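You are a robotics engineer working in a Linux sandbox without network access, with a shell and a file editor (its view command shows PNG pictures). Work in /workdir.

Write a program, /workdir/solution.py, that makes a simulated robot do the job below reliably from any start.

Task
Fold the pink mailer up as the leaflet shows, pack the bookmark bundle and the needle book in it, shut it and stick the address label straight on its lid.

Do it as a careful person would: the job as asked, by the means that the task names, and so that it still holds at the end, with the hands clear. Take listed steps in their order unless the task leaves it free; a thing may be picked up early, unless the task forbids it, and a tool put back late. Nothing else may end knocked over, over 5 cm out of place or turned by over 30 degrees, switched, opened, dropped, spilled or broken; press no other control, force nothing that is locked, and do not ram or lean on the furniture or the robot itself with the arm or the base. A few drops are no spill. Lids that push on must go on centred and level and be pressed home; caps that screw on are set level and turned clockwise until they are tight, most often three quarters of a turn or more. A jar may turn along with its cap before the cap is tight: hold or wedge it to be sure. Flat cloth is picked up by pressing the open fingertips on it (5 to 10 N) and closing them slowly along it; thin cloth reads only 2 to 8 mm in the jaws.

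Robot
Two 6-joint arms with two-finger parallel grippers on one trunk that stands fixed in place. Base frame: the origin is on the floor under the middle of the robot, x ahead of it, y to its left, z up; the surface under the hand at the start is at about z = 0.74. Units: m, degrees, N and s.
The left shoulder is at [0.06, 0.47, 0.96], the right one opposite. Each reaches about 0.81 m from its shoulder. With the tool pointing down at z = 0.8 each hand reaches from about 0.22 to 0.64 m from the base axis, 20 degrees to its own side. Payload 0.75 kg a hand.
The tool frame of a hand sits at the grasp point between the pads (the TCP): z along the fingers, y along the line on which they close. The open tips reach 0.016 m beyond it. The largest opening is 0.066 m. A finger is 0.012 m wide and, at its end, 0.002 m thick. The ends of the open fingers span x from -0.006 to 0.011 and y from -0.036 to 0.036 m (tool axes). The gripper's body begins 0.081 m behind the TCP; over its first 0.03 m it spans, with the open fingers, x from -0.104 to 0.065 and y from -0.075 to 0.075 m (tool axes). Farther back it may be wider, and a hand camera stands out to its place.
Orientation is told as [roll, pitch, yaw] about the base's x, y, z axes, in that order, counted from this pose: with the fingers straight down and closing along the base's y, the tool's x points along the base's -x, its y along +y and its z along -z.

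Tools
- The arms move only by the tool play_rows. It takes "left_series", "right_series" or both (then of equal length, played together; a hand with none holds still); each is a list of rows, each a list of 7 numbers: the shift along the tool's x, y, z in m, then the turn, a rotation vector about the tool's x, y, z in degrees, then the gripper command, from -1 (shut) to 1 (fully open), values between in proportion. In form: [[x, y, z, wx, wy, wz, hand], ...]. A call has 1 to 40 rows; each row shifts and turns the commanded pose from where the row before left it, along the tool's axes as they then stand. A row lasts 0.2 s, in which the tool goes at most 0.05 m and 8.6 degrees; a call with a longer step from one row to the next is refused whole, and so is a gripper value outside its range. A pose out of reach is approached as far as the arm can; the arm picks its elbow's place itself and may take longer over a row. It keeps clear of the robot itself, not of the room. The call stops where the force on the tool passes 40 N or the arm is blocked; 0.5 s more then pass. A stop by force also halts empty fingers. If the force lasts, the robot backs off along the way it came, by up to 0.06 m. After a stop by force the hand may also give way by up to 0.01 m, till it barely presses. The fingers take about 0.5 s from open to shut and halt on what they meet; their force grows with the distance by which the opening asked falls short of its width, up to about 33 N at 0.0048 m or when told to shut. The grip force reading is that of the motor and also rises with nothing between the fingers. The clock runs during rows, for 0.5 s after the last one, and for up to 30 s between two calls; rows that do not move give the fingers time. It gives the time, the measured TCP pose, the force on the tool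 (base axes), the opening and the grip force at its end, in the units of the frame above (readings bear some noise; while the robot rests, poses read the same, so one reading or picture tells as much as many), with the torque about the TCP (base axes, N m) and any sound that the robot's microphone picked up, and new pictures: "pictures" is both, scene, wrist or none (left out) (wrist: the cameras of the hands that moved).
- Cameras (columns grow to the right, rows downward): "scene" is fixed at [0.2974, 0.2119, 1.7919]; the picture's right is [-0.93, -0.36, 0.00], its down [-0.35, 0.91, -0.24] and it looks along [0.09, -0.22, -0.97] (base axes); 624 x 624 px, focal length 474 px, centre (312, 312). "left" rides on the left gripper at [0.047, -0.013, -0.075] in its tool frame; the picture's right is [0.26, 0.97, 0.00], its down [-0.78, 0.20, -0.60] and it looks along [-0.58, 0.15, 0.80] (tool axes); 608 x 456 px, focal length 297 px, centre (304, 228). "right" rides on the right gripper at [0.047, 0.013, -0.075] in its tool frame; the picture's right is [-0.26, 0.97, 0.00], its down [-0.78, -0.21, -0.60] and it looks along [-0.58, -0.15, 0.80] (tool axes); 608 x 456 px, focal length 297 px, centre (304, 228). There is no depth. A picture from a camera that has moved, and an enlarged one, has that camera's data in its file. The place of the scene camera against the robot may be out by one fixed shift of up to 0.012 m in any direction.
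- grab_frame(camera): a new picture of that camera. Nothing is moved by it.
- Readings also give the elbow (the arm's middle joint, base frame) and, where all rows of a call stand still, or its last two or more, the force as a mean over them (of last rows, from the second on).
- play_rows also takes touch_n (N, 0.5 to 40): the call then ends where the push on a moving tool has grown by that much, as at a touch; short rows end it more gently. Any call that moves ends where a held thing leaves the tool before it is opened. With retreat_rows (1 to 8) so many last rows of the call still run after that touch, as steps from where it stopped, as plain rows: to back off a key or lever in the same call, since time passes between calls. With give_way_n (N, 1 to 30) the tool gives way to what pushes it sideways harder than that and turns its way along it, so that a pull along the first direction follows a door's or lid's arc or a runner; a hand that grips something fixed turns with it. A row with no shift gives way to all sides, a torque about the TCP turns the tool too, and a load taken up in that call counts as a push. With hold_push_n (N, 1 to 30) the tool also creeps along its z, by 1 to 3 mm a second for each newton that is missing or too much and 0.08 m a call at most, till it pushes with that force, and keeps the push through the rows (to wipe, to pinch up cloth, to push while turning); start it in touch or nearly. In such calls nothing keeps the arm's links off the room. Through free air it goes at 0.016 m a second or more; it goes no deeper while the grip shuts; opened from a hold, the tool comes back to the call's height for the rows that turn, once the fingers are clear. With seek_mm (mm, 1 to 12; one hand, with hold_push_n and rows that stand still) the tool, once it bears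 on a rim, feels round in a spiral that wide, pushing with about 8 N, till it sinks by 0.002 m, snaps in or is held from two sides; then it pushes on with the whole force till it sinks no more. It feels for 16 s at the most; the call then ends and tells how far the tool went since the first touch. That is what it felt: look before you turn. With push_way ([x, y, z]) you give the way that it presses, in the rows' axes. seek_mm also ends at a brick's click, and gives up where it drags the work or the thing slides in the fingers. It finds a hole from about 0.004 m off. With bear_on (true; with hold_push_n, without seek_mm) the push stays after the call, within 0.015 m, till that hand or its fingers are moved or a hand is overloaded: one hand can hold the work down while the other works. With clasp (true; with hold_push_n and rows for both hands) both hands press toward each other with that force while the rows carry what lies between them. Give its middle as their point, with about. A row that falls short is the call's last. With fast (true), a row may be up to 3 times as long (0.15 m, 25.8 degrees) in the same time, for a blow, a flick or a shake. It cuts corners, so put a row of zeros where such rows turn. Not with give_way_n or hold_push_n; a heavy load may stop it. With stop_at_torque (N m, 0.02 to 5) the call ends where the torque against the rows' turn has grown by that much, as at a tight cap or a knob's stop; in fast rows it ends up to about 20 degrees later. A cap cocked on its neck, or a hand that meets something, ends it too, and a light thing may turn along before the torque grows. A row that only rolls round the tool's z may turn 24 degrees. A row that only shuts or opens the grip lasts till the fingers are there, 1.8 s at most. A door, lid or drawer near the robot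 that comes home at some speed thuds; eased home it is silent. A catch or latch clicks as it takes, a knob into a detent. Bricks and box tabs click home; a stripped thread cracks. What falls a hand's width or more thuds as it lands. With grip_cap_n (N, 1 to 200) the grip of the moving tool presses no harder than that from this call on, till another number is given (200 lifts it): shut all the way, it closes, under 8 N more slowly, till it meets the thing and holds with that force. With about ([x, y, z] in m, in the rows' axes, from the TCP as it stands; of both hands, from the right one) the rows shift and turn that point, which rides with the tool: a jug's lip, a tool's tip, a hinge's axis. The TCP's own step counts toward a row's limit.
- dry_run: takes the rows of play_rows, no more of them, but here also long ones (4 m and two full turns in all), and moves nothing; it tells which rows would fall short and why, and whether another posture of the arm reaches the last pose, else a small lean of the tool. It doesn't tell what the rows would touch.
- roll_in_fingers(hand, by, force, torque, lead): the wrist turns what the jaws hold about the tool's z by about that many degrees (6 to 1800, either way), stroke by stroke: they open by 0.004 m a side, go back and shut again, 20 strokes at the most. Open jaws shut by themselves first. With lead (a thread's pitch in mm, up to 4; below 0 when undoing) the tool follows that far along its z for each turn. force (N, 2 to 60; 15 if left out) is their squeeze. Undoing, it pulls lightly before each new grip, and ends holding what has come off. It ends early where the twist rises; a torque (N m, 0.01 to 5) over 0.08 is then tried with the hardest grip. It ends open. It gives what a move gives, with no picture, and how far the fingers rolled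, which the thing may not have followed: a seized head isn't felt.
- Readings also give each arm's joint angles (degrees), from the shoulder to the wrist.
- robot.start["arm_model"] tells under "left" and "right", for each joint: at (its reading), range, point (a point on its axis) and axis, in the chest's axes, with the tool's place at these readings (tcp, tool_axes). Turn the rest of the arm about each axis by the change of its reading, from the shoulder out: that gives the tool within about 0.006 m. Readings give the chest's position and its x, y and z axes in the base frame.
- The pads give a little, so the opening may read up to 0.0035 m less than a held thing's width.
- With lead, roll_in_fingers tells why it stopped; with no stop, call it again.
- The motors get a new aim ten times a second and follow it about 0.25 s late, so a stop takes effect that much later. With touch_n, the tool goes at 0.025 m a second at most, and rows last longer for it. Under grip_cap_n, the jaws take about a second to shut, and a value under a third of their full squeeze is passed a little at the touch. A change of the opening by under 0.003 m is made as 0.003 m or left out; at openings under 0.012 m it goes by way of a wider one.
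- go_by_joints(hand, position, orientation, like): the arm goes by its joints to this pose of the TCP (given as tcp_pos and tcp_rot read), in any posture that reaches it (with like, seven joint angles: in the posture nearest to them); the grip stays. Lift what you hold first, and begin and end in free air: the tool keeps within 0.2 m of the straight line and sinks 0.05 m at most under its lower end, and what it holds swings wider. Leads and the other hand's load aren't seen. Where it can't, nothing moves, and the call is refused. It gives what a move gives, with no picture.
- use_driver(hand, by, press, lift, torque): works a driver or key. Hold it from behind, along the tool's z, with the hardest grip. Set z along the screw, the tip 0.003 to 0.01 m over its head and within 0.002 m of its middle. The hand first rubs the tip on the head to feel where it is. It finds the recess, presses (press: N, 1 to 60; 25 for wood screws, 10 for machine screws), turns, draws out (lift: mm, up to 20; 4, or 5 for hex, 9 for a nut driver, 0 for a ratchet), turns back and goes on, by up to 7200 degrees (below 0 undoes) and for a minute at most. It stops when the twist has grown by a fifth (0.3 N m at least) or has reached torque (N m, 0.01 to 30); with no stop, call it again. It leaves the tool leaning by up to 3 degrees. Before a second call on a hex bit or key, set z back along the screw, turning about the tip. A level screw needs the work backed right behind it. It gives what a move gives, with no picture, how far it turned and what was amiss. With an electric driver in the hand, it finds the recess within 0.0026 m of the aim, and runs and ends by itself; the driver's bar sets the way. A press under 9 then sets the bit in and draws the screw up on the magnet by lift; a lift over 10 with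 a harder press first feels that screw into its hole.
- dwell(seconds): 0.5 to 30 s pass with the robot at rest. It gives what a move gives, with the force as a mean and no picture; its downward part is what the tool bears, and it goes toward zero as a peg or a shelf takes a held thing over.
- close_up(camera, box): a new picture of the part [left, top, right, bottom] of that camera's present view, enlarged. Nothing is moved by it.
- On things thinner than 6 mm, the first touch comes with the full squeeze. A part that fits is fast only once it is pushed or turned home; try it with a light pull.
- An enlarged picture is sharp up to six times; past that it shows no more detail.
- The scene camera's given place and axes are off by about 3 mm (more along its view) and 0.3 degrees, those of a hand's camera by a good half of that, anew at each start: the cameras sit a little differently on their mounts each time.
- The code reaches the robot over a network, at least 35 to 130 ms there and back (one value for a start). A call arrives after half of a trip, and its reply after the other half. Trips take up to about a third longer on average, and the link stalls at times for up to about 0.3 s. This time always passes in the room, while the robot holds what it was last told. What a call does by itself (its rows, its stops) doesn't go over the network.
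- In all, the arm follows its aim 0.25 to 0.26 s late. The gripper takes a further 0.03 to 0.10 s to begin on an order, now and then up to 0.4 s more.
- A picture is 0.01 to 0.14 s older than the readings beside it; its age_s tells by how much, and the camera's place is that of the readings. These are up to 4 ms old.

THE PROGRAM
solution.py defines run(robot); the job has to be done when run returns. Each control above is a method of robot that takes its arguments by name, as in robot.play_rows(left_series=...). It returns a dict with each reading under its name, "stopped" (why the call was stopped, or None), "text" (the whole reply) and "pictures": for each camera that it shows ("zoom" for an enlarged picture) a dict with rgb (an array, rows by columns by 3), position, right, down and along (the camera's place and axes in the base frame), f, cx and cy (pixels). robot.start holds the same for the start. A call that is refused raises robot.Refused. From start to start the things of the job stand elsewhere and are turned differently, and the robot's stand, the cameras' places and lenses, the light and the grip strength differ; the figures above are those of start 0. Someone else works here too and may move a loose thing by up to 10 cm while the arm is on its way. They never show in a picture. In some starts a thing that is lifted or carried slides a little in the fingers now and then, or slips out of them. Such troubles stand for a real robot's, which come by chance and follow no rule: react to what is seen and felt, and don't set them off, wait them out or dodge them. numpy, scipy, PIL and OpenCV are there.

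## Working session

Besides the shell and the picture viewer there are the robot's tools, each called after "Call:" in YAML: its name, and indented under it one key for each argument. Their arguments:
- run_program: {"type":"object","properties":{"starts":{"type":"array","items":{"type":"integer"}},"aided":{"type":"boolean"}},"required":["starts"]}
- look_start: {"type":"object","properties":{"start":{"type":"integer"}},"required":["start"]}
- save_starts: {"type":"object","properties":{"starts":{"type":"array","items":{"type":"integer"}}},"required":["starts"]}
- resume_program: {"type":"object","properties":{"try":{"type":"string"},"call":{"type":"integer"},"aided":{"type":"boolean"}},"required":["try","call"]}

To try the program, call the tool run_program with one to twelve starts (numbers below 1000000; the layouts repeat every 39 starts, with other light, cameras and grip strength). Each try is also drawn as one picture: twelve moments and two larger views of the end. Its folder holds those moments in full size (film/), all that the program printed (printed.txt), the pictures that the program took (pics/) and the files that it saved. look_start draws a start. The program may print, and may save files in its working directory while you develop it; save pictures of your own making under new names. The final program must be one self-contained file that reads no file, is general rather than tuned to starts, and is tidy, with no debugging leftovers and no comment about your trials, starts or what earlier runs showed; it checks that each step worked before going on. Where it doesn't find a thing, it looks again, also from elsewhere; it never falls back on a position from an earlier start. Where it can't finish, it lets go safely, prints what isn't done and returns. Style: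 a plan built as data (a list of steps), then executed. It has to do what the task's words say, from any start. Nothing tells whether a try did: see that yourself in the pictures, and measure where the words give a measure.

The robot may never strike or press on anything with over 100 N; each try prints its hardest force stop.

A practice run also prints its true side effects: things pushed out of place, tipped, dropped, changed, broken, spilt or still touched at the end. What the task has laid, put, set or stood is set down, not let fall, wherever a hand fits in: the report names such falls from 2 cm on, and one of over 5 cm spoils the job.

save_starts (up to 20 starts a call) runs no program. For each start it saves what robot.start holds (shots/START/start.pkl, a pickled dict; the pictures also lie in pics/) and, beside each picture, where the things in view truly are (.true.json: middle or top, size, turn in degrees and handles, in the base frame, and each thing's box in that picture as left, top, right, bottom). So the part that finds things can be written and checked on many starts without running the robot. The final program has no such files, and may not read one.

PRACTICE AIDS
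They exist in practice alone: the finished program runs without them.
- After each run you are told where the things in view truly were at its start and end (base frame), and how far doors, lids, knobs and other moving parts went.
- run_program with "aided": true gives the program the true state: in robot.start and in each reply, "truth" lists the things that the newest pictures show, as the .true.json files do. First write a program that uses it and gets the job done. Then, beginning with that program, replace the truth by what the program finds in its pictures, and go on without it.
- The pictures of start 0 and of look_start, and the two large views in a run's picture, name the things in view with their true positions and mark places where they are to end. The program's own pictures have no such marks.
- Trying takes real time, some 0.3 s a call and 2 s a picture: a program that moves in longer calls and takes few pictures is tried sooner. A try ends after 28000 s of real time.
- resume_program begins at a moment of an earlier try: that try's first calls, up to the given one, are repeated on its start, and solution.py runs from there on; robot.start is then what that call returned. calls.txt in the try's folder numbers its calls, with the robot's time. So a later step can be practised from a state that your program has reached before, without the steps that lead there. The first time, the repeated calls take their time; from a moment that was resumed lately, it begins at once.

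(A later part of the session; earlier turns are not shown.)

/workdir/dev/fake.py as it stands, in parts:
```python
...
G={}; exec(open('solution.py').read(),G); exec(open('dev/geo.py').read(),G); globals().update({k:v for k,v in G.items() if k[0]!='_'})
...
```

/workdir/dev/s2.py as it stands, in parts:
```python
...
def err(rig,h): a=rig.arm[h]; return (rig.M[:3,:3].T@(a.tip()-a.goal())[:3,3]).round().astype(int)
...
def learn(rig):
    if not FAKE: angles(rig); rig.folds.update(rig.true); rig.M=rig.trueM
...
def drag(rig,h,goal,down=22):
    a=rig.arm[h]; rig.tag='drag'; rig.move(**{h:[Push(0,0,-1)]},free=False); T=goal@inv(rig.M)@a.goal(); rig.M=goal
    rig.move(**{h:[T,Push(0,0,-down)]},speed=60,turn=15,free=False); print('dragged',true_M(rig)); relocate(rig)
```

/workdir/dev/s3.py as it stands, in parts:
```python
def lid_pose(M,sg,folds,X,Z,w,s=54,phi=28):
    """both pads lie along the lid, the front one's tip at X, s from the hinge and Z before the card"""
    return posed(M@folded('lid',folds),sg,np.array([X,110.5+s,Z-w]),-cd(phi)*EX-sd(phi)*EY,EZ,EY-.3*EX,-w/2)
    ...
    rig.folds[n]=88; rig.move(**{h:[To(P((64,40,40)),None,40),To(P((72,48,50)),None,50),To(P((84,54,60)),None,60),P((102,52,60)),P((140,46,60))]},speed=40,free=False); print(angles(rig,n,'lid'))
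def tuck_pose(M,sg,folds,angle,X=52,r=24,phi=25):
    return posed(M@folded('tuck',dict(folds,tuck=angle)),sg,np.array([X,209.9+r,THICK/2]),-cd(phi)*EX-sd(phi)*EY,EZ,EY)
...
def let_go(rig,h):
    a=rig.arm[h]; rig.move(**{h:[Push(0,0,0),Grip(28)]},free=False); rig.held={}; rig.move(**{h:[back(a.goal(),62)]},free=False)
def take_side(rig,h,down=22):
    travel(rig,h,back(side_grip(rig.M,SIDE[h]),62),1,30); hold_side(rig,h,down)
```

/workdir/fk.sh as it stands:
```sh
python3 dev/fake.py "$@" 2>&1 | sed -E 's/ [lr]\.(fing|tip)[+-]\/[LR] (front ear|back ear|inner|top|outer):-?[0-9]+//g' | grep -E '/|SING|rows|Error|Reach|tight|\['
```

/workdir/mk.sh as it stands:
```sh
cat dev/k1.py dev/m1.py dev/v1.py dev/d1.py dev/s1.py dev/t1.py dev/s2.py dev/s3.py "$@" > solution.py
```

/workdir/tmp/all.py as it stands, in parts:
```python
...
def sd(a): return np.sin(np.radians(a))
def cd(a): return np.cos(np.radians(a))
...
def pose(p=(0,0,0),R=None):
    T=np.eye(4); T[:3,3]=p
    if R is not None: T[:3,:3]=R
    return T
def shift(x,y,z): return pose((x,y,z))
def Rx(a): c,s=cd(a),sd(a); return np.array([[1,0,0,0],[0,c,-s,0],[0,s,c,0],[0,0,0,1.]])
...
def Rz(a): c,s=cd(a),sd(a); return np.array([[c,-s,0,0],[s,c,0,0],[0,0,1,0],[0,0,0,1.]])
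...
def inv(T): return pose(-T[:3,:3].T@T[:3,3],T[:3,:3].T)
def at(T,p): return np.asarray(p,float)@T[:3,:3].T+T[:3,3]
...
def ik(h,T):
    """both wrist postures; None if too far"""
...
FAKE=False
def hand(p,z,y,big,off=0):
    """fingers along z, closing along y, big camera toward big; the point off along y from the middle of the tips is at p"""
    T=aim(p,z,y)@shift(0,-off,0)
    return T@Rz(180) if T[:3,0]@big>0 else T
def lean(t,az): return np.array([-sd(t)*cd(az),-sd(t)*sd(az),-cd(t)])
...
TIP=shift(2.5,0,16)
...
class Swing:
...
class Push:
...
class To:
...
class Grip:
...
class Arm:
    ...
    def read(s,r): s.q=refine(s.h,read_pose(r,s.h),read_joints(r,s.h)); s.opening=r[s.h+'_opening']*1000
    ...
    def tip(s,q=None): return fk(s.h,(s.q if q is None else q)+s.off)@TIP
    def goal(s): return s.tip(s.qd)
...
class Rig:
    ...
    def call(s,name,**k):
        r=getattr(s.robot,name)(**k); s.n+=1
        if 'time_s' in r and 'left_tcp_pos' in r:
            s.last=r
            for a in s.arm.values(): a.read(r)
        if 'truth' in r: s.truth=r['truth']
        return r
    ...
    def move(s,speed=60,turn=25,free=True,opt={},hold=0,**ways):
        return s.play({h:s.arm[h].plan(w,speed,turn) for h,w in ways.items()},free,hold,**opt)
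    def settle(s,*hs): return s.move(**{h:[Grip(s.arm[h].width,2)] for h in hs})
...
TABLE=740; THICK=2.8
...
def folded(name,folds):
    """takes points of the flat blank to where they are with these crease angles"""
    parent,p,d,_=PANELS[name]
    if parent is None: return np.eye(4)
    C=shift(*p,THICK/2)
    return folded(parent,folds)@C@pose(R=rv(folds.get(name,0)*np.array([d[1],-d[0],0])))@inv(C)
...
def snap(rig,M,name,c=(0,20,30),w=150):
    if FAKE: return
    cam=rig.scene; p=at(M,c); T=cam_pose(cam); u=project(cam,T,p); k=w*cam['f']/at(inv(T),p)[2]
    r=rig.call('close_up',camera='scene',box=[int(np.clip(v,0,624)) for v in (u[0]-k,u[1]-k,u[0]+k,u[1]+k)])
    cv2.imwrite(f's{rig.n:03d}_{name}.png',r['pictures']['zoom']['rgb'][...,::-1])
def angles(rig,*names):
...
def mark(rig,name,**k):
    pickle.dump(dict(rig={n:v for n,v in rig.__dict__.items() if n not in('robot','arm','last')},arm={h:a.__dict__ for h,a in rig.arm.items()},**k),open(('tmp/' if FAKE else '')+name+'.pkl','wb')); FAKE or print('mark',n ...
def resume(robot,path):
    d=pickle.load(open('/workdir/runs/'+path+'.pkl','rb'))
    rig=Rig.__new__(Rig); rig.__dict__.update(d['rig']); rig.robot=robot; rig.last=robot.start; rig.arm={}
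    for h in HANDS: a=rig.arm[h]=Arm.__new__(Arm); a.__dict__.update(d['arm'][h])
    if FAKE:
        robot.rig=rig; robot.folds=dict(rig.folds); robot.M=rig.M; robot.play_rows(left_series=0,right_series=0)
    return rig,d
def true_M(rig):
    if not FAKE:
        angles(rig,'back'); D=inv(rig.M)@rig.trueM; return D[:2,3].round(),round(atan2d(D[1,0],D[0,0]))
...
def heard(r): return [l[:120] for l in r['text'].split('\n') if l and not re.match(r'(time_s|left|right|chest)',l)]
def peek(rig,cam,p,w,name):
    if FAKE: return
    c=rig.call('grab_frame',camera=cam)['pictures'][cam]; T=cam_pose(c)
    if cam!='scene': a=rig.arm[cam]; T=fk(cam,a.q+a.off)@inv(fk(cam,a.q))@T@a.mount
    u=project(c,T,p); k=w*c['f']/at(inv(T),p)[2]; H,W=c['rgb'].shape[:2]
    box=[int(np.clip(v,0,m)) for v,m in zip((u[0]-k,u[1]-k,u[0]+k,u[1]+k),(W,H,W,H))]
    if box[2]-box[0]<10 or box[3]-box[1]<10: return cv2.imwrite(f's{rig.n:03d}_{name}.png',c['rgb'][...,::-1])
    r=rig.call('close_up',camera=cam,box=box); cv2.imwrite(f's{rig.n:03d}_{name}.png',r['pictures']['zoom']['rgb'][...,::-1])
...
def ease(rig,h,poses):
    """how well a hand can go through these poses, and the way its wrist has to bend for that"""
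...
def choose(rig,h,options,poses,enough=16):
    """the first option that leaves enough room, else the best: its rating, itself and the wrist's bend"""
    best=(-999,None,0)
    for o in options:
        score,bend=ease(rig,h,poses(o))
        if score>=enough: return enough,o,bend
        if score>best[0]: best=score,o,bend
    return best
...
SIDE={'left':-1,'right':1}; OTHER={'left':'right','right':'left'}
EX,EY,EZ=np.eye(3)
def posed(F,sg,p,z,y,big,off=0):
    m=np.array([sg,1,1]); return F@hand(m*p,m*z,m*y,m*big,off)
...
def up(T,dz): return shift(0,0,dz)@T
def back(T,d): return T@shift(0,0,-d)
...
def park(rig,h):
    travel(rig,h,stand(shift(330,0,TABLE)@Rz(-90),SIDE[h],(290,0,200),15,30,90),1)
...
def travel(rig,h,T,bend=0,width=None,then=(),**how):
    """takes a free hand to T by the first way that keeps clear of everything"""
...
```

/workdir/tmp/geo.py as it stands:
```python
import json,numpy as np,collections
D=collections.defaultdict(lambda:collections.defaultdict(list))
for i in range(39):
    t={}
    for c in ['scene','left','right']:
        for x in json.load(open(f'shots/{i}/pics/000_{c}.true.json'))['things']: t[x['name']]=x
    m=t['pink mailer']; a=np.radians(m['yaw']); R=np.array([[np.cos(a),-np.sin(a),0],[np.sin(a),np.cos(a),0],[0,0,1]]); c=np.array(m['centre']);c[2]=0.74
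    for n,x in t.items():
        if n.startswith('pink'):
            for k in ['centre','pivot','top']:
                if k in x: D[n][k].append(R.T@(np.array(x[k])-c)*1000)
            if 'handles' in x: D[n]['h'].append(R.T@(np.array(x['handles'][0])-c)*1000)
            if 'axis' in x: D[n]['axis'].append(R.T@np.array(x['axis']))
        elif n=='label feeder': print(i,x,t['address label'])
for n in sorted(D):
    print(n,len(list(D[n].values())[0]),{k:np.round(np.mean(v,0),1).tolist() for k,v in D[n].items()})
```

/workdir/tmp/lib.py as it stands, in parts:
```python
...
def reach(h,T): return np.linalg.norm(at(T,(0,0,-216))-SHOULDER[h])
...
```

Call:
resume_program:
  try: "057_start24"
  call: 327
  aided: true

```text
start 24: the program ran to its end; ended at 679 s after 96 calls; force stops 0; side effects: none; picture: runs/058_start24/film.png
truly, at the start (base frame, m): pink mailer middle [0.38, 0.101, 0.741], turned -79.0 degrees; bookmark bundle middle [0.538, 0.422, 0.753], turned -84.0 degrees; pink mailer inside top [0.384, 0.102, 0.743], turned -79.0 degrees; needle book middle [0.433, 0.414, 0.753], turned -90.0 degrees; address label middle [0.429, -0.276, 0.815], turned -107.0 degrees; pink mailer right front ear middle [0.322, -0.022, 0.741], turned to -0.0 degrees (shut 90.0, open 0.0); pink mailer right outer wall middle [0.402, -0.017, 0.741], turned to -0.0 degrees (shut 90.0, open 0.0); pink mailer front wall middle [0.301, 0.086, 0.741], turned to 0.0 degrees (shut 90.0, open 0.0); pink mailer right wall top middle [0.409, -0.05, 0.741], turned to -0.0 degrees (shut 90.0, open 0.0); pink mailer right inner wall middle [0.414, -0.081, 0.741], turned to -0.0 degrees (shut 90.0, open 0.0); white order tray middle [0.483, 0.418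, 0.746], turned -86.0 degrees; pink mailer left lid wing middle [0.519, 0.23, 0.741], turned to 0.0 degrees (shut 90.0, open 0.0); pink mailer left back ear middle [0.437, 0.224, 0.741], turned to 0.0 degrees (shut 90.0, open 0.0); pink mailer left inner wall middle [0.345, 0.283, 0.741], turned to -0.0 degrees (shut 90.0, open 0.0); pink mailer right back ear middle [0.479, 0.008, 0.741], turned to 0.0 degrees (shut 90.0, open 0.0); pink mailer left wall top middle [0.351, 0.252, 0.741], turned to -0.0 degrees (shut 90.0, open 0.0)
truly, at the end (base frame, m): pink mailer middle [0.354, 0.023, 0.741], turned -87.0 degrees; bookmark bundle middle [0.538, 0.422, 0.753], turned -84.0 degrees; needle book middle [0.433, 0.414, 0.753], turned -90.0 degrees; address label middle [0.429, -0.276, 0.815], turned -107.0 degrees; label feeder middle [0.475, -0.29, 0.777], turned -107.0 degrees; pink mailer left wall top middle [0.35, 0.111, 0.8], turned to 93.7 degrees (shut 90.0, open 0.0); pink mailer right lid wing middle [0.401, -0.075, 0.85], turned to 14.9 degrees (shut 90.0, open 0.0); pink mailer left outer wall middle [0.35, 0.114, 0.771], turned to 89.5 degrees (shut 90.0, open 0.0); pink mailer left inner wall middle [0.35, 0.107, 0.771], turned to 85.6 degrees (shut 90.0, open 0.0); pink mailer tuck flap middle [0.373, 0.024, 0.908], turned to 66.5 degrees (shut 90.0, open 0.0); pink mailer right wall top middle [0.359, -0.064, 0.8], turned to 92.7 degrees (shut 90.0, open 0.0); white order tray middle [0.483, 0.418, 0.746], turned -86.0 degrees; pink mailer lid middle [0.401, 0.026, 0.85], turned to 3.2 degrees (shut 90.0, open 0.0); pink mailer right outer wall middle [0.359, -0.068, 0.771], turned to 89.5 degrees (shut 90.0, open 0.0); pink mailer right front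 ear middle [0.33, -0.066, 0.77], turned to 89.5 degrees (shut 90.0, open 0.0); pink mailer front wall middle [0.303, 0.02, 0.771], turned to 89.3 degrees (shut 90.0, open 0.0)
truly, parts that move: pink mailer right front ear turns from 90 (shut) to 0 (open) degrees: -0 at the start, -0 to 94.8 on the way, 89.5 at the end; pink mailer right outer wall turns from 90 (shut) to 0 (open) degrees: -0 at the start, -0 to 90.5 on the way, 89.5 at the end; pink mailer front wall turns from 90 (shut) to 0 (open) degrees: 0 at the start, 0 to 89.7 on the way, 89.3 at the end; pink mailer right wall top turns from 90 (shut) to 0 (open) degrees: -0 at the start, -0 to 93.7 on the way, 92.7 at the end; pink mailer right inner wall turns from 90 (shut) to 0 (open) degrees: -0 at the start, -0 to 113.2 on the way, 86.6 at the end; pink mailer left lid wing turns from 90 (shut) to 0 (open) degrees: 0 at the start, 0 to 42.5 on the way, 21.6 at the end; pink mailer left back ear turns from 90 (shut) to 0 (open) degrees: 0 at the start, 0 to 89.8 on the way, 89.5 at the end; pink mailer left inner wall turns from 90 (shut) to 0 (open) degrees: -0 at the start, -0 to 87.2 on the way, 85.6 at the end
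dragged (array([10., -4.]), -1)
lid=-29 tuck=1 @[364  45 742]-91 [ 0  2 -1] 2.1
30 lid=-27 tuck=24 @[364  45 742]-91 [0 1 0] 2.4
60 lid=-27 tuck=56 @[365  45 742]-91 [0 0 1] 2.1
90 lid=-27 tuck=86 @[365  45 742]-91 [0 2 2] 2.1
105 lid=-27 tuck=102 @[365  45 742]-91 [1 2 2] 2.1
120 lid=-28 tuck=117 @[365  45 742]-91 [0 2 2] 2.1
lid=-27 tuck=66 @[365  46 741]-91
mark tuck 354
(103, 42, 50) RW=28 @[363  46 745]-92 [ 8  8 -7]
(85, 44, 52) lid=-12 RW=46 @[363  46 746]-92 [ 8  9 -2]
(68, 35, 44) lid=-11 RW=30 @[364  46 746]-92 [11 14 -2]
(64, 35, 32) lid=-7 RW=26 @[363  46 745]-92 [11 13 -5]
(57, 28, 24) lid=-7 RW=21 @[363  47 745]-92 [ 9 10 -1]
(53, 17, 13) lid=-13 RW=21 @[363  47 743]-92 [ 6  8 -2]
lid=-1 RW=21 @[360  47 741]-94
mark wingR 378
dragged (array([-5., -7.]), 0)
(103, 42, 50) lid=9 LW=38 @[360  24 743]-89 [-9  7 -3]
(85, 44, 52) lid=19 LW=42 @[360  24 743]-89 [-9 10  1]
(68, 35, 44) lid=21 LW=23 @[361  23 743]-90 [-10  14   2]
(64, 35, 32) lid=21 LW=22 @[360  23 742]-90 [-9 14  0]
(57, 28, 24) lid=20 LW=22 @[360  23 742]-90 [-8 11  1]
(53, 17, 13) lid=14 LW=22 @[360  23 742]-90 [-7  8  1]
lid=4 LW=22 @[349  23 742]-83
front=89 tuck=66 RFE=90 RO=90 RT=93 RW=15 LO=90 LT=94 LI=86 @[354  23 741]-87
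mark creased 422
```

```bash
cd /workdir; ls runs/058_start24 runs/058_start24/film; ls runs/058_start24/pics | grep png | tr '\n' ' '; sed -n 355,372p runs/058_start24/calls.txt | cut -c1-150
```

```text
runs/058_start24:
calls.txt
creased.pkl
film
film.png
pics
printed.txt
s423_box.png
solution.py
tuck.pkl
wingR.pkl

runs/058_start24/film:
00_508s.png
01_554s.png
02_565s.png
03_571s.png
04_589s.png
05_605s.png
06_609s.png
07_641s.png
08_650s.png
09_654s.png
10_665s.png
11_679s.png
373_right.png 376_scene.png 377_scene.png 378_scene.png 379_left.png 380_right.png 383_scene.png 385_scene.png 387_scene.png 389_scene.png 391_scene.png 393_scene.png 397_scene.png 398_scene.png 399_left.png 400_right.png 406_scene.png 407_left.png 408_right.png 410_scene.png 412_scene.png 414_scene.png 416_scene.png 418_scene.png 421_scene.png 422_scene.png 423_left.png 424_right.png 433_scene.png 434_scene.png 435_scene.png 436_left.png 437_right.png 443_scene.png 444_left.png 446_scene.png 447_left.png 449_scene.png 451_scene.png 453_scene.png 455_scene.png 458_scene.png 463_scene.png 464_left.png 465_right.png 466_scene.png 467_left.png 468_right.png 469_zoom.png 355 597.0 s play_rows
356 598.0 s play_rows
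357 599.6 s play_rows
358 600.9 s play_rows
359 602.1 s play_rows
360 602.1 s grab_frame
361 602.2 s grab_frame
362 602.5 s grab_frame
363 603.7 s play_rows
364 603.7 s grab_frame
365 605.4 s play_rows
366 605.5 s grab_frame
367 606.8 s play_rows
368 606.8 s grab_frame
369 607.6 s play_rows
370 607.6 s grab_frame
371 608.9 s play_rows
372 608.9 s grab_frame
```

View /workdir/runs/058_start24/film.png

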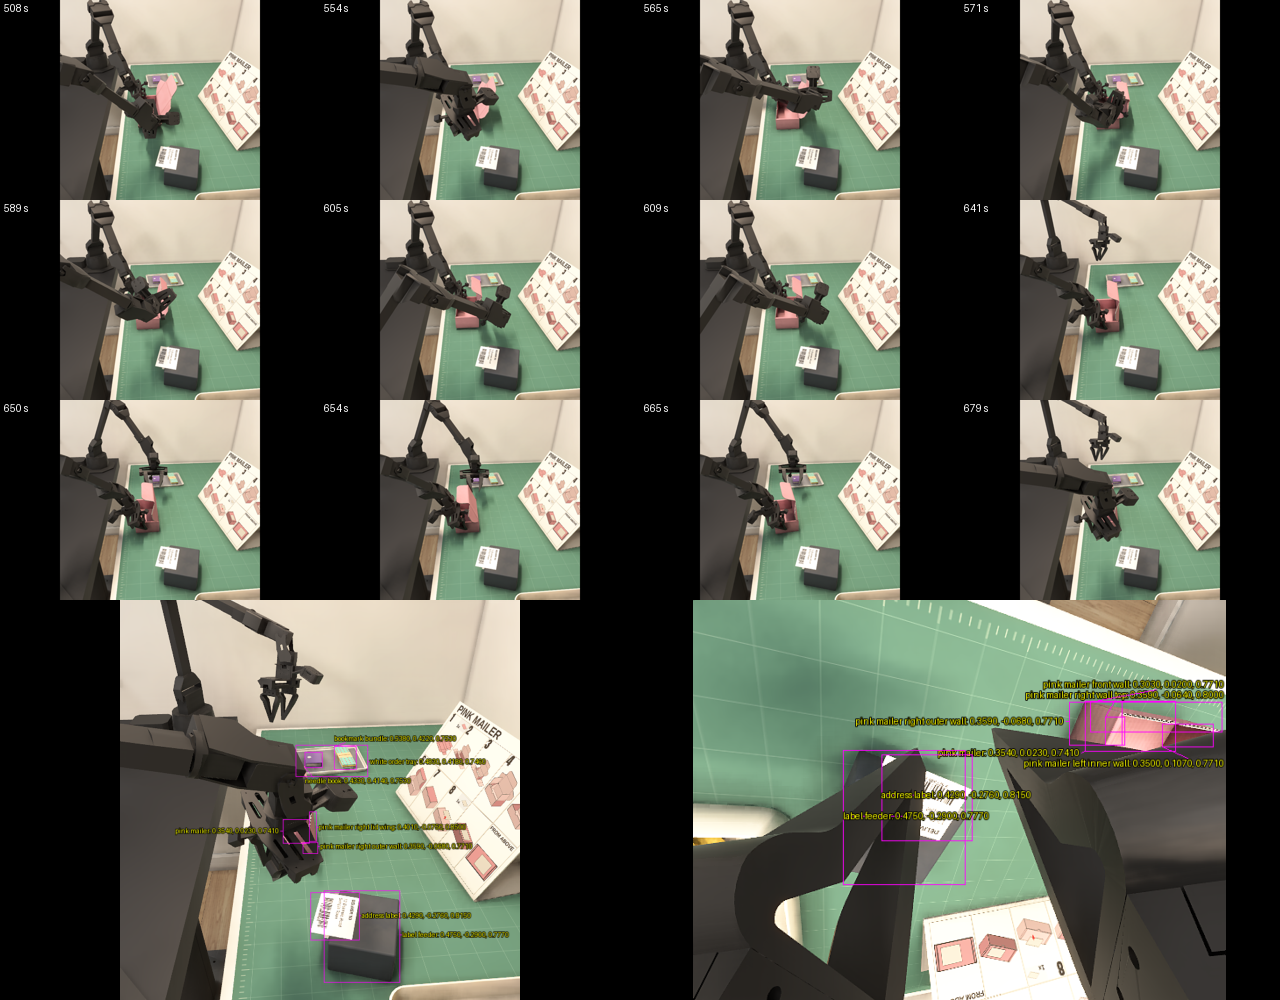

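```bash
cd /workdir
python3 - <<'E'
s=open('dev/s3.py').read()
a=s.index('WING=['); b=s.index('def tuck_pose')
s=s[:a]+'''def wing_pose(M,sg,folds,angle,r=18,phi=70):
    n='LR'[sg>0]+' wing'
    return posed(M@folded(n,{**folds,n:angle}),sg,np.array([79.5+r,168,THICK/2]),-sd(phi)*EX-cd(phi)*EY,EZ,EY)
def turn_wing(rig,h):
    sg=SIDE[h]; n='LR'[h=='right']+' wing'; a=rig.arm[h]; f=dict(rig.folds); P=lambda t:wing_pose(rig.M,sg,f,t); rig.tag=n+' turn'
    T=P(f[n]); _,bend=ease(rig,h,[back(T,55),T,P(50),P(100)]); travel(rig,h,back(T,55),bend,50,[T]); rig.held={h:2.8}
    rig.move(**{h:[Grip(0,5)]},free=False)
    for t in(40,70,90,108):
        rig.folds[n]=t; rig.move(**{h:[P(t)]},turn=20,free=False); t>80 and print(t,angles(rig,n,'lid'),err(rig,h),round(a.opening,1))
    rig.call('dwell',seconds=3); rig.folds[n]=54; rig.move(**{h:[P(80),P(56)]},free=False); rig.held={}
    rig.move(**{h:[Grip(30),back(P(56),55)]},free=False); print(angles(rig,n,'lid'))
WING=[(140,28,40,0),(106,28,40,0),(94,36,48,3),(79,38,48,7),(65,35,41,8),(55,28,30,5),(48,18,17,0),(45,11,9,0)]
def fold_wing(rig,h):
    sg=SIDE[h]; n='LR'[h=='right']+' wing'; a=rig.arm[h]; f=dict(rig.folds); P=lambda k:lid_pose(rig.M,sg,f,*k[:3]); rig.tag=n
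    _,bend=ease(rig,h,[P(k) for k in WING]); travel(rig,h,P(WING[0]),bend,40); rig.settle(h)
    for k,t in zip(WING[1:],(54,70,90,110,130,150,162)):
        rig.folds[n]=t; rig.move(**{h:[To(P(k),-sg*k[3]*rig.M[:3,0],k[2])]},speed=30,free=False); t>60 and print(k,angles(rig,n,'lid'),err(rig,h),round(a.opening,1))
    rig.call('dwell',seconds=10)
    rig.folds[n]=88; rig.move(**{h:[To(P((56,36,40)),None,40),To(P((70,48,54)),None,54),To(P((84,54,62)),None,62),P((102,54,62)),P((140,46,62))]},speed=40,free=False); print(angles(rig,n,'lid'))
'''+s[b:]
open('dev/s3.py','w').write(s)
E
cat > dev/e28.py <<'E'
def run(robot):
    rig,_=resume(robot,'058_start24/tuck'); G=lambda x,y:shift(x,y,TABLE)@Rz(-90); rig.held={'left':9.6}
    turn_wing(rig,'right'); learn(rig); fold_wing(rig,'right'); learn(rig); mark(rig,'wingR')
    let_go(rig,'left'); park(rig,'left'); take_side(rig,'right'); drag(rig,'right',G(372,10)); learn(rig); turn_wing(rig,'left'); learn(rig); fold_wing(rig,'left'); let_go(rig,'right'); park(rig,'right'); park(rig,'left'); learn(rig); print(angles(rig)); mark(rig,'creased'); snap(rig,rig.M,'box',(0,30,70))
E
sh mk.sh dev/e28.py; sh fk.sh 24 | grep -v 'r.fing-/front:-2$'; grep -n -m3 . runs/058_start24/calls.txt >/dev/null; python3 - <<'E'
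import pickle
d=pickle.load(open('/workdir/runs/058_start24/tuck.pkl','rb')); print(d['rig']['n'])
E
sed -n 372,382p runs/058_start24/calls.txt
```

```text
   R wing turn 41 r SING2
  File "/workdir/dev/fake.py", line 38, in <module>
    f=Fake(int(sys.argv[1])); G['run'](f); print('rows',f.rows)
OutOfReach: the right wrist cannot follow to [426. -41. 859.]
354
372 608.9 s grab_frame
373 613.5 s dwell
374 616.9 s play_rows
375 616.9 s grab_frame
376 617.0 s grab_frame
377 617.0 s grab_frame
378 617.1 s grab_frame
379 619.0 s play_rows
380 620.8 s play_rows
381 627.1 s play_rows
382 633.3 s play_rows
```

```bash
cd /workdir; sed -n 322,345p runs/058_start24/calls.txt | tr '\n' ';'; echo; sed -n 346,392p runs/058_start24/calls.txt | tr '\n' ';'; echo; wc -l runs/057_start24/calls.txt runs/058_start24/calls.txt; tail -8 runs/057_start24/calls.txt; grep mark runs/057_start24/printed.txt; head -3 runs/058_start24/calls.txt
```

```text
322 550.8 s play_rows;323 550.8 s grab_frame;324 550.9 s grab_frame;325 550.9 s grab_frame;326 551.0 s grab_frame;327 551.0 s grab_frame;328 552.2 s play_rows;329 554.0 s play_rows;330 554.0 s grab_frame;331 554.1 s grab_frame;332 554.1 s grab_frame;333 554.2 s grab_frame;334 554.3 s grab_frame;335 561.3 s play_rows;336 562.8 s play_rows;337 562.9 s grab_frame;338 565.1 s play_rows;339 565.2 s grab_frame;340 567.4 s play_rows;341 567.4 s grab_frame;342 569.6 s play_rows;343 569.6 s grab_frame;344 571.0 s play_rows;345 571.0 s grab_frame;
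346 572.4 s play_rows;347 572.5 s grab_frame;348 583.0 s dwell;349 586.0 s play_rows;350 589.0 s play_rows;351 589.0 s grab_frame;352 589.0 s grab_frame;353 589.1 s grab_frame;354 589.2 s grab_frame;355 597.0 s play_rows;356 598.0 s play_rows;357 599.6 s play_rows;358 600.9 s play_rows;359 602.1 s play_rows;360 602.1 s grab_frame;361 602.2 s grab_frame;362 602.5 s grab_frame;363 603.7 s play_rows;364 603.7 s grab_frame;365 605.4 s play_rows;366 605.5 s grab_frame;367 606.8 s play_rows;368 606.8 s grab_frame;369 607.6 s play_rows;370 607.6 s grab_frame;371 608.9 s play_rows;372 608.9 s grab_frame;373 613.5 s dwell;374 616.9 s play_rows;375 616.9 s grab_frame;376 617.0 s grab_frame;377 617.0 s grab_frame;378 617.1 s grab_frame;379 619.0 s play_rows;380 620.8 s play_rows;381 627.1 s play_rows;382 633.3 s play_rows;383 635.6 s play_rows;384 637.7 s play_rows;385 638.9 s play_rows;386 640.7 s play_rows;387 640.8 s grab_frame;388 640.8 s grab_frame;389 640.9 s grab_frame;390 640.9 s grab_frame;391 641.0 s grab_frame;392 645.0 s play_rows;
  328 runs/057_start24/calls.txt
  423 runs/058_start24/calls.txt
  751 total
321 548.8 s play_rows
322 550.8 s play_rows
323 550.8 s grab_frame
324 550.9 s grab_frame
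325 550.9 s grab_frame
326 551.0 s grab_frame
327 551.0 s grab_frame
328 551.1 s close_up
mark landedR 306
mark lockedR 319
mark tray 327
1 2.4 s play_rows
2 5.0 s play_rows
3 8.3 s play_rows
```

```bash
cd /workdir; cat > tmp/w1.py <<'E'
exec(open('tmp/lib.py').read())
for y in(55,20,-10):
  M=shift(368,y,TABLE)@Rz(-90); f={'back':89,'front':89,'lid':-27,'tuck':66}
  for phi in(70,55,40):
    for flip in(0,180):
      o=[]
      for t in(0,25,50,75,100,115):
        T=wing_pose(M,1,f,t,18,phi)@Rz(flip); qs=ik('right',T@inv(TIP))
        o.append(str([q[3:].round().astype(int).tolist() for q in qs if q[4]>0][0]) if qs else 'x')
      print(y,phi,flip,*o,round(reach('right',T)))
E
python3 tmp/w1.py
```

```text
55 70 0 [89, 65, -100] [103, 37, -100] [133, 4, -112] [-55, 31, 90] [-46, 67, 89] [-45, 92, 85] 594
55 70 180 [89, 65, 79] [104, 37, 78] [143, 5, 58] [-56, 31, -88] [-46, 67, -90] [-45, 92, -95] 594
55 55 0 [68, 66, -81] [65, 40, -63] [24, 24, -5] [-20, 41, 56] [-28, 73, 75] x 608
55 55 180 [69, 65, 98] [66, 40, 115] [25, 23, 174] [-21, 40, -124] [-29, 72, -104] x 608
55 40 0 [50, 74, -64] [41, 56, -40] [19, 49, 0] [-3, 59, 39] [-13, 85, 64] x 623
55 40 180 [50, 74, 115] [41, 55, 139] [19, 48, 179] [-3, 59, -141] [-13, 84, -115] x 623
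20 70 0 [87, 67, -103] [102, 40, -103] [134, 8, -116] [-59, 28, 94] [-48, 62, 93] [-45, 84, 91] 563
20 70 180 [88, 67, 76] [104, 40, 75] [139, 8, 59] [-61, 27, -84] [-48, 62, -86] [-45, 84, -88] 563
20 55 0 [68, 67, -85] [67, 42, -69] [31, 22, -15] [-20, 37, 54] [-29, 67, 76] [-31, 88, 82] 578
20 55 180 [68, 67, 94] [68, 41, 110] [32, 22, 164] [-21, 36, -125] [-30, 66, -103] [-31, 88, -98] 578
20 40 0 [50, 74, -69] [42, 55, -45] [21, 46, -5] [-2, 55, 36] [-13, 77, 64] [-17, 97, 74] 595
20 40 180 [50, 74, 110] [43, 55, 134] [22, 46, 174] [-2, 54, -143] [-13, 77, -115] [-17, 96, -105] 595
-10 70 0 [86, 70, -105] [101, 43, -105] [132, 11, -116] [-64, 25, 98] [-50, 58, 95] [-46, 79, 94] 536
-10 70 180 [86, 70, 74] [102, 43, 73] [136, 12, 60] [-66, 25, -80] [-50, 58, -84] [-46, 79, -85] 536
-10 55 0 [67, 69, -89] [68, 43, -73] [38, 22, -24] [-20, 33, 52] [-30, 62, 77] [-31, 82, 84] 552
-10 55 180 [67, 69, 90] [68, 43, 106] [39, 21, 155] [-21, 33, -127] [-31, 62, -102] [-31, 81, -96] 552
-10 40 0 [50, 74, -73] [43, 55, -49] [23, 45, -10] [-1, 52, 34] [-14, 72, 63] [-17, 88, 75] 571
-10 40 180 [50, 74, 106] [44, 55, 130] [24, 44, 170] [-1, 51, -146] [-14, 72, -116] [-17, 88, -104] 571
```

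```bash
cd /workdir; sed -i 's/r=18,phi=70/r=20,phi=50/; s/s=54,phi=28/s=52,phi=42/; s/79.5+r,168,/79.5+r,163,/' dev/s3.py; sed -i "s/    turn_wing(rig,'right');/    drag(rig,'left',G(372,5)); learn(rig); turn_wing(rig,'right');/; s/ drag(rig,'right',G(372,10));//" dev/e28.py; sh mk.sh dev/e28.py; sh fk.sh 24 | grep -v 'r.fing-/front:-2$'
```

```text
   R wing turn 33 r SING2
   R wing turn 5 r r.fing+/tuck:-5 r.rail/tuck:2
   R wing turn 14 r r.fing+/R wing:-4
   R wing 3 r r.tip+/R wing:-6
   R wing 3 r r.tip+/R wing:-7
   R wing 2 r r.tip+/R wing:-7
   R wing 2 r r.tip+/R wing:-5 r.fing+/tuck:-4
   R wing 1 r r.fing+/tuck:-9
rows 407
```

```bash
cd /workdir; sed -i 's/r=20,phi=50/r=20,phi=55/; s/s=52,phi=42/s=50,phi=35/; s/79.5+r,163,/79.5+r,160,/' dev/s3.py; sh mk.sh dev/e28.py; sh fk.sh 24 | grep -v 'r.fing-/front:-2$'
```

```text
   R wing turn 34 r SING0
   R wing turn 5 r r.rail/tuck:3
   R wing turn 15 r r.fing+/R wing:-5
   R wing 3 r r.tip+/R wing:-5
   R wing 3 r r.tip+/R wing:-7
   R wing 2 r r.tip+/R wing:-6
   R wing 2 r r.tip+/R wing:-5
rows 417
```

Call:
resume_program:
  try: "058_start24"
  call: 354
  aided: true

```text
start 24: the program ran to its end; ended at 735 s after 100 calls; force stops 0; side effects: none; picture: runs/059_start24/film.png
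truly, at the start (base frame, m): pink mailer middle [0.38, 0.101, 0.741], turned -79.0 degrees; bookmark bundle middle [0.538, 0.422, 0.753], turned -84.0 degrees; pink mailer inside top [0.384, 0.102, 0.743], turned -79.0 degrees; needle book middle [0.433, 0.414, 0.753], turned -90.0 degrees; address label middle [0.429, -0.276, 0.815], turned -107.0 degrees; pink mailer right front ear middle [0.322, -0.022, 0.741], turned to -0.0 degrees (shut 90.0, open 0.0); pink mailer right outer wall middle [0.402, -0.017, 0.741], turned to -0.0 degrees (shut 90.0, open 0.0); pink mailer front wall middle [0.301, 0.086, 0.741], turned to 0.0 degrees (shut 90.0, open 0.0); pink mailer right wall top middle [0.409, -0.05, 0.741], turned to -0.0 degrees (shut 90.0, open 0.0); pink mailer right inner wall middle [0.414, -0.081, 0.741], turned to -0.0 degrees (shut 90.0, open 0.0); white order tray middle [0.483, 0.418, 0.746], turned -86.0 degrees; pink mailer left lid wing middle [0.519, 0.23, 0.741], turned to 0.0 degrees (shut 90.0, open 0.0); pink mailer left back ear middle [0.437, 0.224, 0.741], turned to 0.0 degrees (shut 90.0, open 0.0); pink mailer left inner wall middle [0.345, 0.283, 0.741], turned to -0.0 degrees (shut 90.0, open 0.0); pink mailer right back ear middle [0.479, 0.008, 0.741], turned to 0.0 degrees (shut 90.0, open 0.0); pink mailer left wall top middle [0.351, 0.252, 0.741], turned to -0.0 degrees (shut 90.0, open 0.0)
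truly, at the end (base frame, m): pink mailer middle [0.37, 0.015, 0.741], turned -91.0 degrees; bookmark bundle middle [0.538, 0.422, 0.753], turned -84.0 degrees; pink mailer inside top [0.374, 0.015, 0.743], turned -91.0 degrees; needle book middle [0.433, 0.414, 0.753], turned -90.0 degrees; address label middle [0.429, -0.276, 0.815], turned -107.0 degrees; label feeder middle [0.475, -0.29, 0.777], turned -107.0 degrees; pink mailer left lid wing middle [0.429, 0.089, 0.854], turned to 102.4 degrees (shut 90.0, open 0.0); pink mailer left wall top middle [0.371, 0.103, 0.8], turned to 92.7 degrees (shut 90.0, open 0.0); pink mailer left outer wall middle [0.371, 0.106, 0.771], turned to 89.5 degrees (shut 90.0, open 0.0); pink mailer left inner wall middle [0.371, 0.099, 0.772], turned to 86.6 degrees (shut 90.0, open 0.0); pink mailer right lid wing middle [0.427, -0.061, 0.854], turned to 102.2 degrees (shut 90.0, open 0.0); pink mailer right wall top middle [0.369, -0.073, 0.8], turned to 91.5 degrees (shut 90.0, open 0.0); pink mailer left back ear middle [0.4, 0.102, 0.769], turned to 89.4 degrees (shut 90.0, open 0.0); pink mailer right outer wall middle [0.369, -0.076, 0.771], turned to 89.5 degrees (shut 90.0, open 0.0); white order tray middle [0.483, 0.418, 0.746], turned -86.0 degrees; pink mailer tuck flap middle [0.455, 0.014, 0.908], turned to 66.4 degrees (shut 90.0, open 0.0)
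truly, parts that move: pink mailer right front ear turns from 90 (shut) to 0 (open) degrees: -0 at the start, -0 to 89.5 on the way, 89.4 at the end; pink mailer right outer wall turns from 90 (shut) to 0 (open) degrees: -0 at the start, -0 to 89.8 on the way, 89.5 at the end; pink mailer front wall turns from 90 (shut) to 0 (open) degrees: 0 at the start, 0 to 89.6 on the way, 89.2 at the end; pink mailer right wall top turns from 90 (shut) to 0 (open) degrees: -0 at the start, -0 to 92.6 on the way, 91.5 at the end; pink mailer right inner wall turns from 90 (shut) to 0 (open) degrees: -0 at the start, -0 to 88.3 on the way, 87.8 at the end; pink mailer left lid wing turns from 90 (shut) to 0 (open) degrees: 0 at the start, 0 to 172 on the way, 102.4 at the end; pink mailer left back ear turns from 90 (shut) to 0 (open) degrees: 0 at the start, 0 to 89.8 on the way, 89.4 at the end; pink mailer left inner wall turns from 90 (shut) to 0 (open) degrees: -0 at the start, -0 to 86.6 on the way, 86.6 at the end
dragged (array([-9.,  4.]), 0)
90 lid=-28 RW=89 @[375  14 742]-90 [-1 -1 -2] 2.1
108 lid=-28 RW=107 @[375  14 742]-90 [-2 -1 -2] 2.1
lid=-28 RW=56 @[375  14 741]-90
(94, 36, 48, 3) lid=-28 RW=75 @[375  14 741]-90 [-1 -2  0] 47.9
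(79, 38, 48, 7) lid=-28 RW=100 @[375  14 742]-90 [-5 -5  1] 47.9
(65, 35, 41, 8) lid=-27 RW=118 @[375  14 742]-90 [-4 -3  1] 40.9
(55, 28, 30, 5) lid=-27 RW=134 @[375  14 742]-90 [0 1 0] 30.1
(48, 18, 17, 0) lid=-29 RW=155 @[375  14 742]-90 [ 3  4 -1] 17.1
(45, 11, 9, 0) lid=-30 RW=163 @[375  14 742]-90 [4 5 0] 12.3
lid=-30 RW=102 @[375  14 741]-90
mark wingR 399
90 lid=-29 LW=90 @[371  15 741]-90 [-1  0 -1] 2.1
108 lid=-29 LW=108 @[371  15 741]-90 [-1  0 -1] 2.1
lid=-30 LW=56 @[372  15 741]-90
(94, 36, 48, 3) lid=-30 LW=77 @[372  16 741]-90 [ 1 -1  1] 48.3
(79, 38, 48, 7) lid=-30 LW=104 @[372  16 741]-90 [ 5 -4  3] 48.3
(65, 35, 41, 8) lid=-31 LW=123 @[372  15 742]-90 [ 6 -4  3] 41.6
(55, 28, 30, 5) lid=-30 LW=139 @[372  15 742]-90 [ 3 -1  3] 30.1
(48, 18, 17, 0) lid=-30 LW=159 @[372  15 742]-90 [-2  2  1] 15.7
(45, 11, 9, 0) lid=-30 LW=172 @[372  15 742]-90 [-3  3  1] 11.9
LW=102 @[372  15 741]-90
lid=-30 tuck=66 RO=90 RT=92 RW=102 LO=90 LT=93 LI=87 LW=102 @[370  15 741]-91
mark creased 453
```

```bash
cd /workdir
cat >> dev/s3.py <<'E'
ITEMS={'bookmark bundle':(132,46,16),'needle book':(76,52,16)}
def item_truth(rig,name):
    if FAKE: t=rig.robot.start['truth']
    else:
        for cam in('scene','left'):
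            rig.call('grab_frame',camera=cam); t=rig.truth
            if any(x['name']==name for x in t): break
    x={x['name']:x for x in t}[name]; return pose(np.array(x['centre'])*1000)@Rz(x['yaw'])
def pack(rig,h,name,floor):
    a=rig.arm[h]; size=ITEMS[name]; I=item_truth(rig,name); M=rig.M; rig.tag='pick'
    take=lambda s:I@hand((0,0,-4),-EZ,EY,s*EX)
    put=lambda s:M@shift(0,0,floor+8+5)@Rx(4)@hand((0,0,-4),-EZ,EY,s*EX)
    _,s,bend=choose(rig,h,(1,-1),lambda s:[up(take(s),90),take(s)],40); T=take(s)
    travel(rig,h,up(T,50),bend,66,[up(T,22)]); rig.settle(h); rig.move(**{h:[T]},speed=30); rig.held={h:size[1]}
    rig.move(**{h:[Grip(0,6)]},free=False,opt=dict(grip_cap_n=25)); print(round(a.opening,1),(inv(T)@a.tip())[:3,3].round(1))
    rig.move(**{h:[up(T,95)]},speed=80); print(round(a.opening,1))
    _,s,_=choose(rig,h,(-1,1),lambda s:[a.goal(),shift(0,60,85)@put(s),put(s)],40); P=put(s); rig.tag='put'
    rig.move(**{h:[Swing(up(M@shift(-30,-25,0)@inv(M)@P,95-floor)),up(P,75-floor)]},speed=80); rig.settle(h)
    rig.move(**{h:[P]},speed=40,free=False); print(s,err(rig,h),at(inv(M),item_truth(rig,name)[:3,3]).round(1))
    rig.held={}; rig.move(**{h:[Grip(size[1]+5,4),up(P,85-floor)]},speed=40,free=False,opt=dict(grip_cap_n=200)); print(at(inv(M),item_truth(rig,name)[:3,3]).round(1),true_M(rig))
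def ridge_pose(M,sg,lid,tuck,w,b=38,tip=0,X=10,tilt=25):
    """the front pad's tip lies on the tuck, b from its crease"""
    p=at(folded('tuck',dict(back=90,lid=lid,tuck=tuck)),(X,209.9+b,0)); R=Rx(tip)[:3,:3]
    return up(posed(M,sg,p,R@lean(tilt,0),R@EY,-EX,-w/2),5.8*sd(tilt))
def shut(rig,h):
    sg=SIDE[h]; a=rig.arm[h]; M=rig.M; l0,t0=rig.folds['lid'],rig.folds['tuck']; P=lambda *k,**kw:ridge_pose(M,sg,*k,**kw); rig.tag='shut'
    A=lambda:angles(rig,'lid','tuck')
    _,bend=ease(rig,h,[P(l0,t0,64),P(50,80,64)]); travel(rig,h,M@shift(0,15,25)@inv(M)@P(l0,t0,64),bend,64,[P(l0,t0,64)]); rig.settle(h)
    for l,t in((l0+3,t0+12),(-15,t0+22),(0,t0+21),(15,t0+18),(30,t0+16),(46,t0+14)):
        rig.folds.update(lid=l,tuck=t); rig.move(**{h:[To(P(l,t,64),(0,0,-5))]},speed=40,free=False); print(l,t,A(),err(rig,h))
    mark(rig,'ridge')
    for l,t,w in((48,92,54),(50,104,47),(52,114,41),(60,114,41),(67,114,41)):
        rig.folds.update(lid=l,tuck=t); rig.move(**{h:[To(P(l,t,w,tip=(l-46)*.8+(t-80)*.3),(0,0,-7),w)]},speed=25,free=False,hold=1); print(l,t,A(),err(rig,h),round(a.opening,1))
    Q=lambda l,w,tip:up(posed(M,sg,at(folded('lid',dict(back=90,lid=l)),(10,209.9-33,0)),Rx(tip)[:3,:3]@lean(25,0),Rx(tip)[:3,:3]@EY,-EX,w/2),2.5)
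    mark(rig,'tucked')
    for l,w,tip,F in((68,64,20,10),(78,64,10,16),(86,64,5,20),(91,64,0,24)):
        rig.folds.update(lid=l,tuck=180-l); r=rig.move(**{h:[To(Q(l,w,tip),(0,0,-F),w)]},speed=25,free=False,hold=1); print(l,A(),err(rig,h),heard(r))
    r=rig.move(**{h:[Push(0,0,0),up(a.goal(),50)]},free=False); print(angles(rig),heard(r))
E
cat > dev/e29.py <<'E'
def run(robot):
    rig,_=resume(robot,'059_start24/creased'); rig.held={}
    pack(rig,'left','bookmark bundle',3); learn(rig); pack(rig,'left','needle book',19); learn(rig); mark(rig,'packed'); peek(rig,'left',at(rig.M,(0,0,20)),120,'in')
    shut(rig,'left'); park(rig,'left'); mark(rig,'shut')
E
sh mk.sh dev/e29.py; python3 dev/fake.py 24
```

```text
   pick 4 l l.tip-/tray:-10 l.tip+/tray:-10
   pick 6 l l.tip-/tray:-10 l.tip+/tray:-10
   put 30 l l.fing-/tuck:-5 l.fing-/L wing:-12 l.rail/tuck:0
   put 2 l l.rail/tuck:0
   put 10 l l.rail/lid:4 l.rail/tuck:2
   put 15 l l.rail/lid:4 l.rail/tuck:-1
   pick 38 l l.rail/tuck:-1
   pick 4 l l.tip-/tray:-10 l.tip+/tray:-10
   pick 6 l l.tip-/tray:-10 l.tip+/tray:-10
   put 31 l l.fing-/L wing:-10 l.rail/tuck:0
   put 2 l l.rail/tuck:0
   put 8 l l.rail/tuck:2
   put 13 l l.rail/tuck:-1
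   shut 37 l l.rail/tuck:-1
   shut 2 l l.tip+/lid:-5
   shut 4 l l.tip+/lid:-6
   shut 5 l l.tip+/lid:-6
rows 311
```

```bash
cd /workdir; python3 - <<'E'
s=open('dev/s3.py').read()
s=s.replace("put=lambda s:M@shift(0,0,floor+8+5)@Rx(4)@hand","put=lambda s:M@shift(0,2,floor+8+5)@Rx(6)@hand")
s=s.replace("rig.move(**{h:[Swing(up(M@shift(-30,-25,0)@inv(M)@P,95-floor)),up(P,75-floor)]},speed=80); rig.settle(h)","via=lambda *d:M@shift(*d)@inv(M)@P; rig.move(**{h:[Swing(via(-165,-45,78-floor)),via(-40,-40,74-floor),via(0,-16,70-floor)]},speed=80); rig.settle(h)")
s=s.replace("rig.move(**{h:[P]},speed=40,free=False); print(s,","rig.move(**{h:[via(0,-5,25),P]},speed=40,free=False); print(s,")
s=s.replace("[Grip(size[1]+5,4),up(P,85-floor)]","[Grip(size[1]+5,4),via(0,-4,20),via(0,-22,75-floor)]")
open('dev/s3.py','w').write(s)
E
sh mk.sh dev/e29.py; python3 dev/fake.py 24
```

```text
   pick 4 l l.tip-/tray:-10 l.tip+/tray:-10
   pick 6 l l.tip-/tray:-10 l.tip+/tray:-10
   pick 4 l l.tip-/tray:-10 l.tip+/tray:-10
   pick 6 l l.tip-/tray:-10 l.tip+/tray:-10
   shut 2 l l.tip+/lid:-5
   shut 4 l l.tip+/lid:-6
   shut 5 l l.tip+/lid:-6
rows 325
```

Call:
resume_program:
  try: "059_start24"
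  call: 453
  aided: true

```text
start 24: the program ran to its end; ended at 828 s after 76 calls; force stops 0; side effects: none; picture: runs/060_start24/film.png
truly, at the start (base frame, m): pink mailer middle [0.38, 0.101, 0.741], turned -79.0 degrees; bookmark bundle middle [0.538, 0.422, 0.753], turned -84.0 degrees; pink mailer inside top [0.384, 0.102, 0.743], turned -79.0 degrees; needle book middle [0.433, 0.414, 0.753], turned -90.0 degrees; address label middle [0.429, -0.276, 0.815], turned -107.0 degrees; pink mailer right front ear middle [0.322, -0.022, 0.741], turned to -0.0 degrees (shut 90.0, open 0.0); pink mailer right outer wall middle [0.402, -0.017, 0.741], turned to -0.0 degrees (shut 90.0, open 0.0); pink mailer front wall middle [0.301, 0.086, 0.741], turned to 0.0 degrees (shut 90.0, open 0.0); pink mailer right wall top middle [0.409, -0.05, 0.741], turned to -0.0 degrees (shut 90.0, open 0.0); pink mailer right inner wall middle [0.414, -0.081, 0.741], turned to -0.0 degrees (shut 90.0, open 0.0); white order tray middle [0.483, 0.418, 0.746], turned -86.0 degrees; pink mailer left lid wing middle [0.519, 0.23, 0.741], turned to 0.0 degrees (shut 90.0, open 0.0); pink mailer left back ear middle [0.437, 0.224, 0.741], turned to 0.0 degrees (shut 90.0, open 0.0); pink mailer left inner wall middle [0.345, 0.283, 0.741], turned to -0.0 degrees (shut 90.0, open 0.0); pink mailer right back ear middle [0.479, 0.008, 0.741], turned to 0.0 degrees (shut 90.0, open 0.0); pink mailer left wall top middle [0.351, 0.252, 0.741], turned to -0.0 degrees (shut 90.0, open 0.0)
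truly, at the end (base frame, m): pink mailer middle [0.35, 0.131, 0.741], turned -84.0 degrees; bookmark bundle middle [0.364, 0.134, 0.751], turned 97.0 degrees; pink mailer inside top [0.354, 0.131, 0.743], turned -84.0 degrees; needle book middle [0.365, 0.133, 0.767], turned 97.0 degrees; address label middle [0.429, -0.276, 0.815], turned -107.0 degrees; pink mailer left lid wing middle [0.354, 0.207, 0.839], turned to 101.9 degrees (shut 90.0, open 0.0); pink mailer left wall top middle [0.34, 0.218, 0.8], turned to 92.3 degrees (shut 90.0, open 0.0); pink mailer tuck flap middle [0.337, 0.13, 0.896], turned to 60.1 degrees (shut 90.0, open 0.0); pink mailer left outer wall middle [0.34, 0.221, 0.771], turned to 89.5 degrees (shut 90.0, open 0.0); pink mailer lid middle [0.382, 0.135, 0.847], turned to 22.3 degrees (shut 90.0, open 0.0); pink mailer left inner wall middle [0.341, 0.214, 0.772], turned to 87.0 degrees (shut 90.0, open 0.0); pink mailer left front ear middle [0.311, 0.215, 0.77], turned to 89.4 degrees (shut 90.0, open 0.0); label feeder middle [0.475, -0.29, 0.777], turned -107.0 degrees; pink mailer back wall middle [0.401, 0.137, 0.771], turned to 90.2 degrees (shut 90.0, open 0.0); pink mailer front wall middle [0.299, 0.125, 0.771], turned to 89.8 degrees (shut 90.0, open 0.0); white order tray middle [0.482, 0.418, 0.746], turned -86.0 degrees
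truly, parts that move: pink mailer right front ear turns from 90 (shut) to 0 (open) degrees: -0 at the start, -0 to -0 on the way, -0 at the end; pink mailer right outer wall turns from 90 (shut) to 0 (open) degrees: -0 at the start, -0 to 89.8 on the way, 89.5 at the end; pink mailer front wall turns from 90 (shut) to 0 (open) degrees: 0 at the start, 0 to 89.8 on the way, 89.8 at the end; pink mailer right wall top turns from 90 (shut) to 0 (open) degrees: -0 at the start, -0 to 92.6 on the way, 90.9 at the end; pink mailer right inner wall turns from 90 (shut) to 0 (open) degrees: -0 at the start, -0 to -0 on the way, -0 at the end; pink mailer left lid wing turns from 90 (shut) to 0 (open) degrees: 0 at the start, 0 to 172 on the way, 101.9 at the end; pink mailer left back ear turns from 90 (shut) to 0 (open) degrees: 0 at the start, 0 to 89.8 on the way, 89.4 at the end; pink mailer left inner wall turns from 90 (shut) to 0 (open) degrees: -0 at the start, -0 to 87 on the way, 87 at the end
45.1 [-0.9  0.7 -0.1]
45.1
-1 [0 0 1] [-0.1  3.  16. ]
[-0.  2. 11.] (array([ 0., -2.]), 0)
51.1 [-1.1  1.7 -0.3]
51.1
-1 [ 0  0 -1] [ 0.9  3.  32. ]
[ 0.9  4.  27. ] (array([0., 0.]), 0)
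mark packed 485
-26.9 78.4 lid=-22 tuck=76 @[368  15 741]-91 [-2  1 -2]
-15 88.4 lid=-11 tuck=86 @[367  15 741]-91 [-3  1  0]
0 87.4 lid=3 tuck=86 @[367  15 741]-91 [-3  1 -1]
15 84.4 lid=17 tuck=87 @[367  15 741]-91 [-2  0 -2]
30 82.4 lid=28 tuck=87 @[368  15 741]-91 [ 0 -1 -1]
46 80.4 lid=30 tuck=93 @[368  15 741]-91 [0 6 4]
mark ridge 502
STOP 503 stopped in row 3 (left hand): the held thing left the tool; the commanded pose i
48 92 lid=24 tuck=116 @[352  15 741]-91 [-1  5  6] 53.9
50 104 lid=31 tuck=116 @[353  14 742]-91 [0 2 8] 53.2
52 114 lid=38 tuck=116 @[354  13 745]-91 [1 0 8] 53.2
60 114 lid=51 tuck=116 @[355  13 750]-91 [ 2  5 10] 53.2
67 114 lid=60 tuck=116 @[355  12 751]-91 [ 2  5 12] 53.2
mark tucked 514
68 lid=43 tuck=95 @[351  14 741]-91 [-1  8  7] []
78 lid=35 tuck=96 @[351  14 741]-91 [ 0 18 20] []
86 lid=32 tuck=100 @[351  14 741]-91 [ 0 25 27] []
91 lid=28 tuck=106 @[351  14 741]-91 [ 0 30 28] []
STOP 523 stopped in row 8 (left hand): the held thing left the tool; the commanded pose i
front=90 back=90 lid=19 tuck=95 RO=90 RT=91 RW=102 LFE=89 LO=90 LT=92 LI=87 LW=102 @[312  15 743]-89 []
mark shut 529
```

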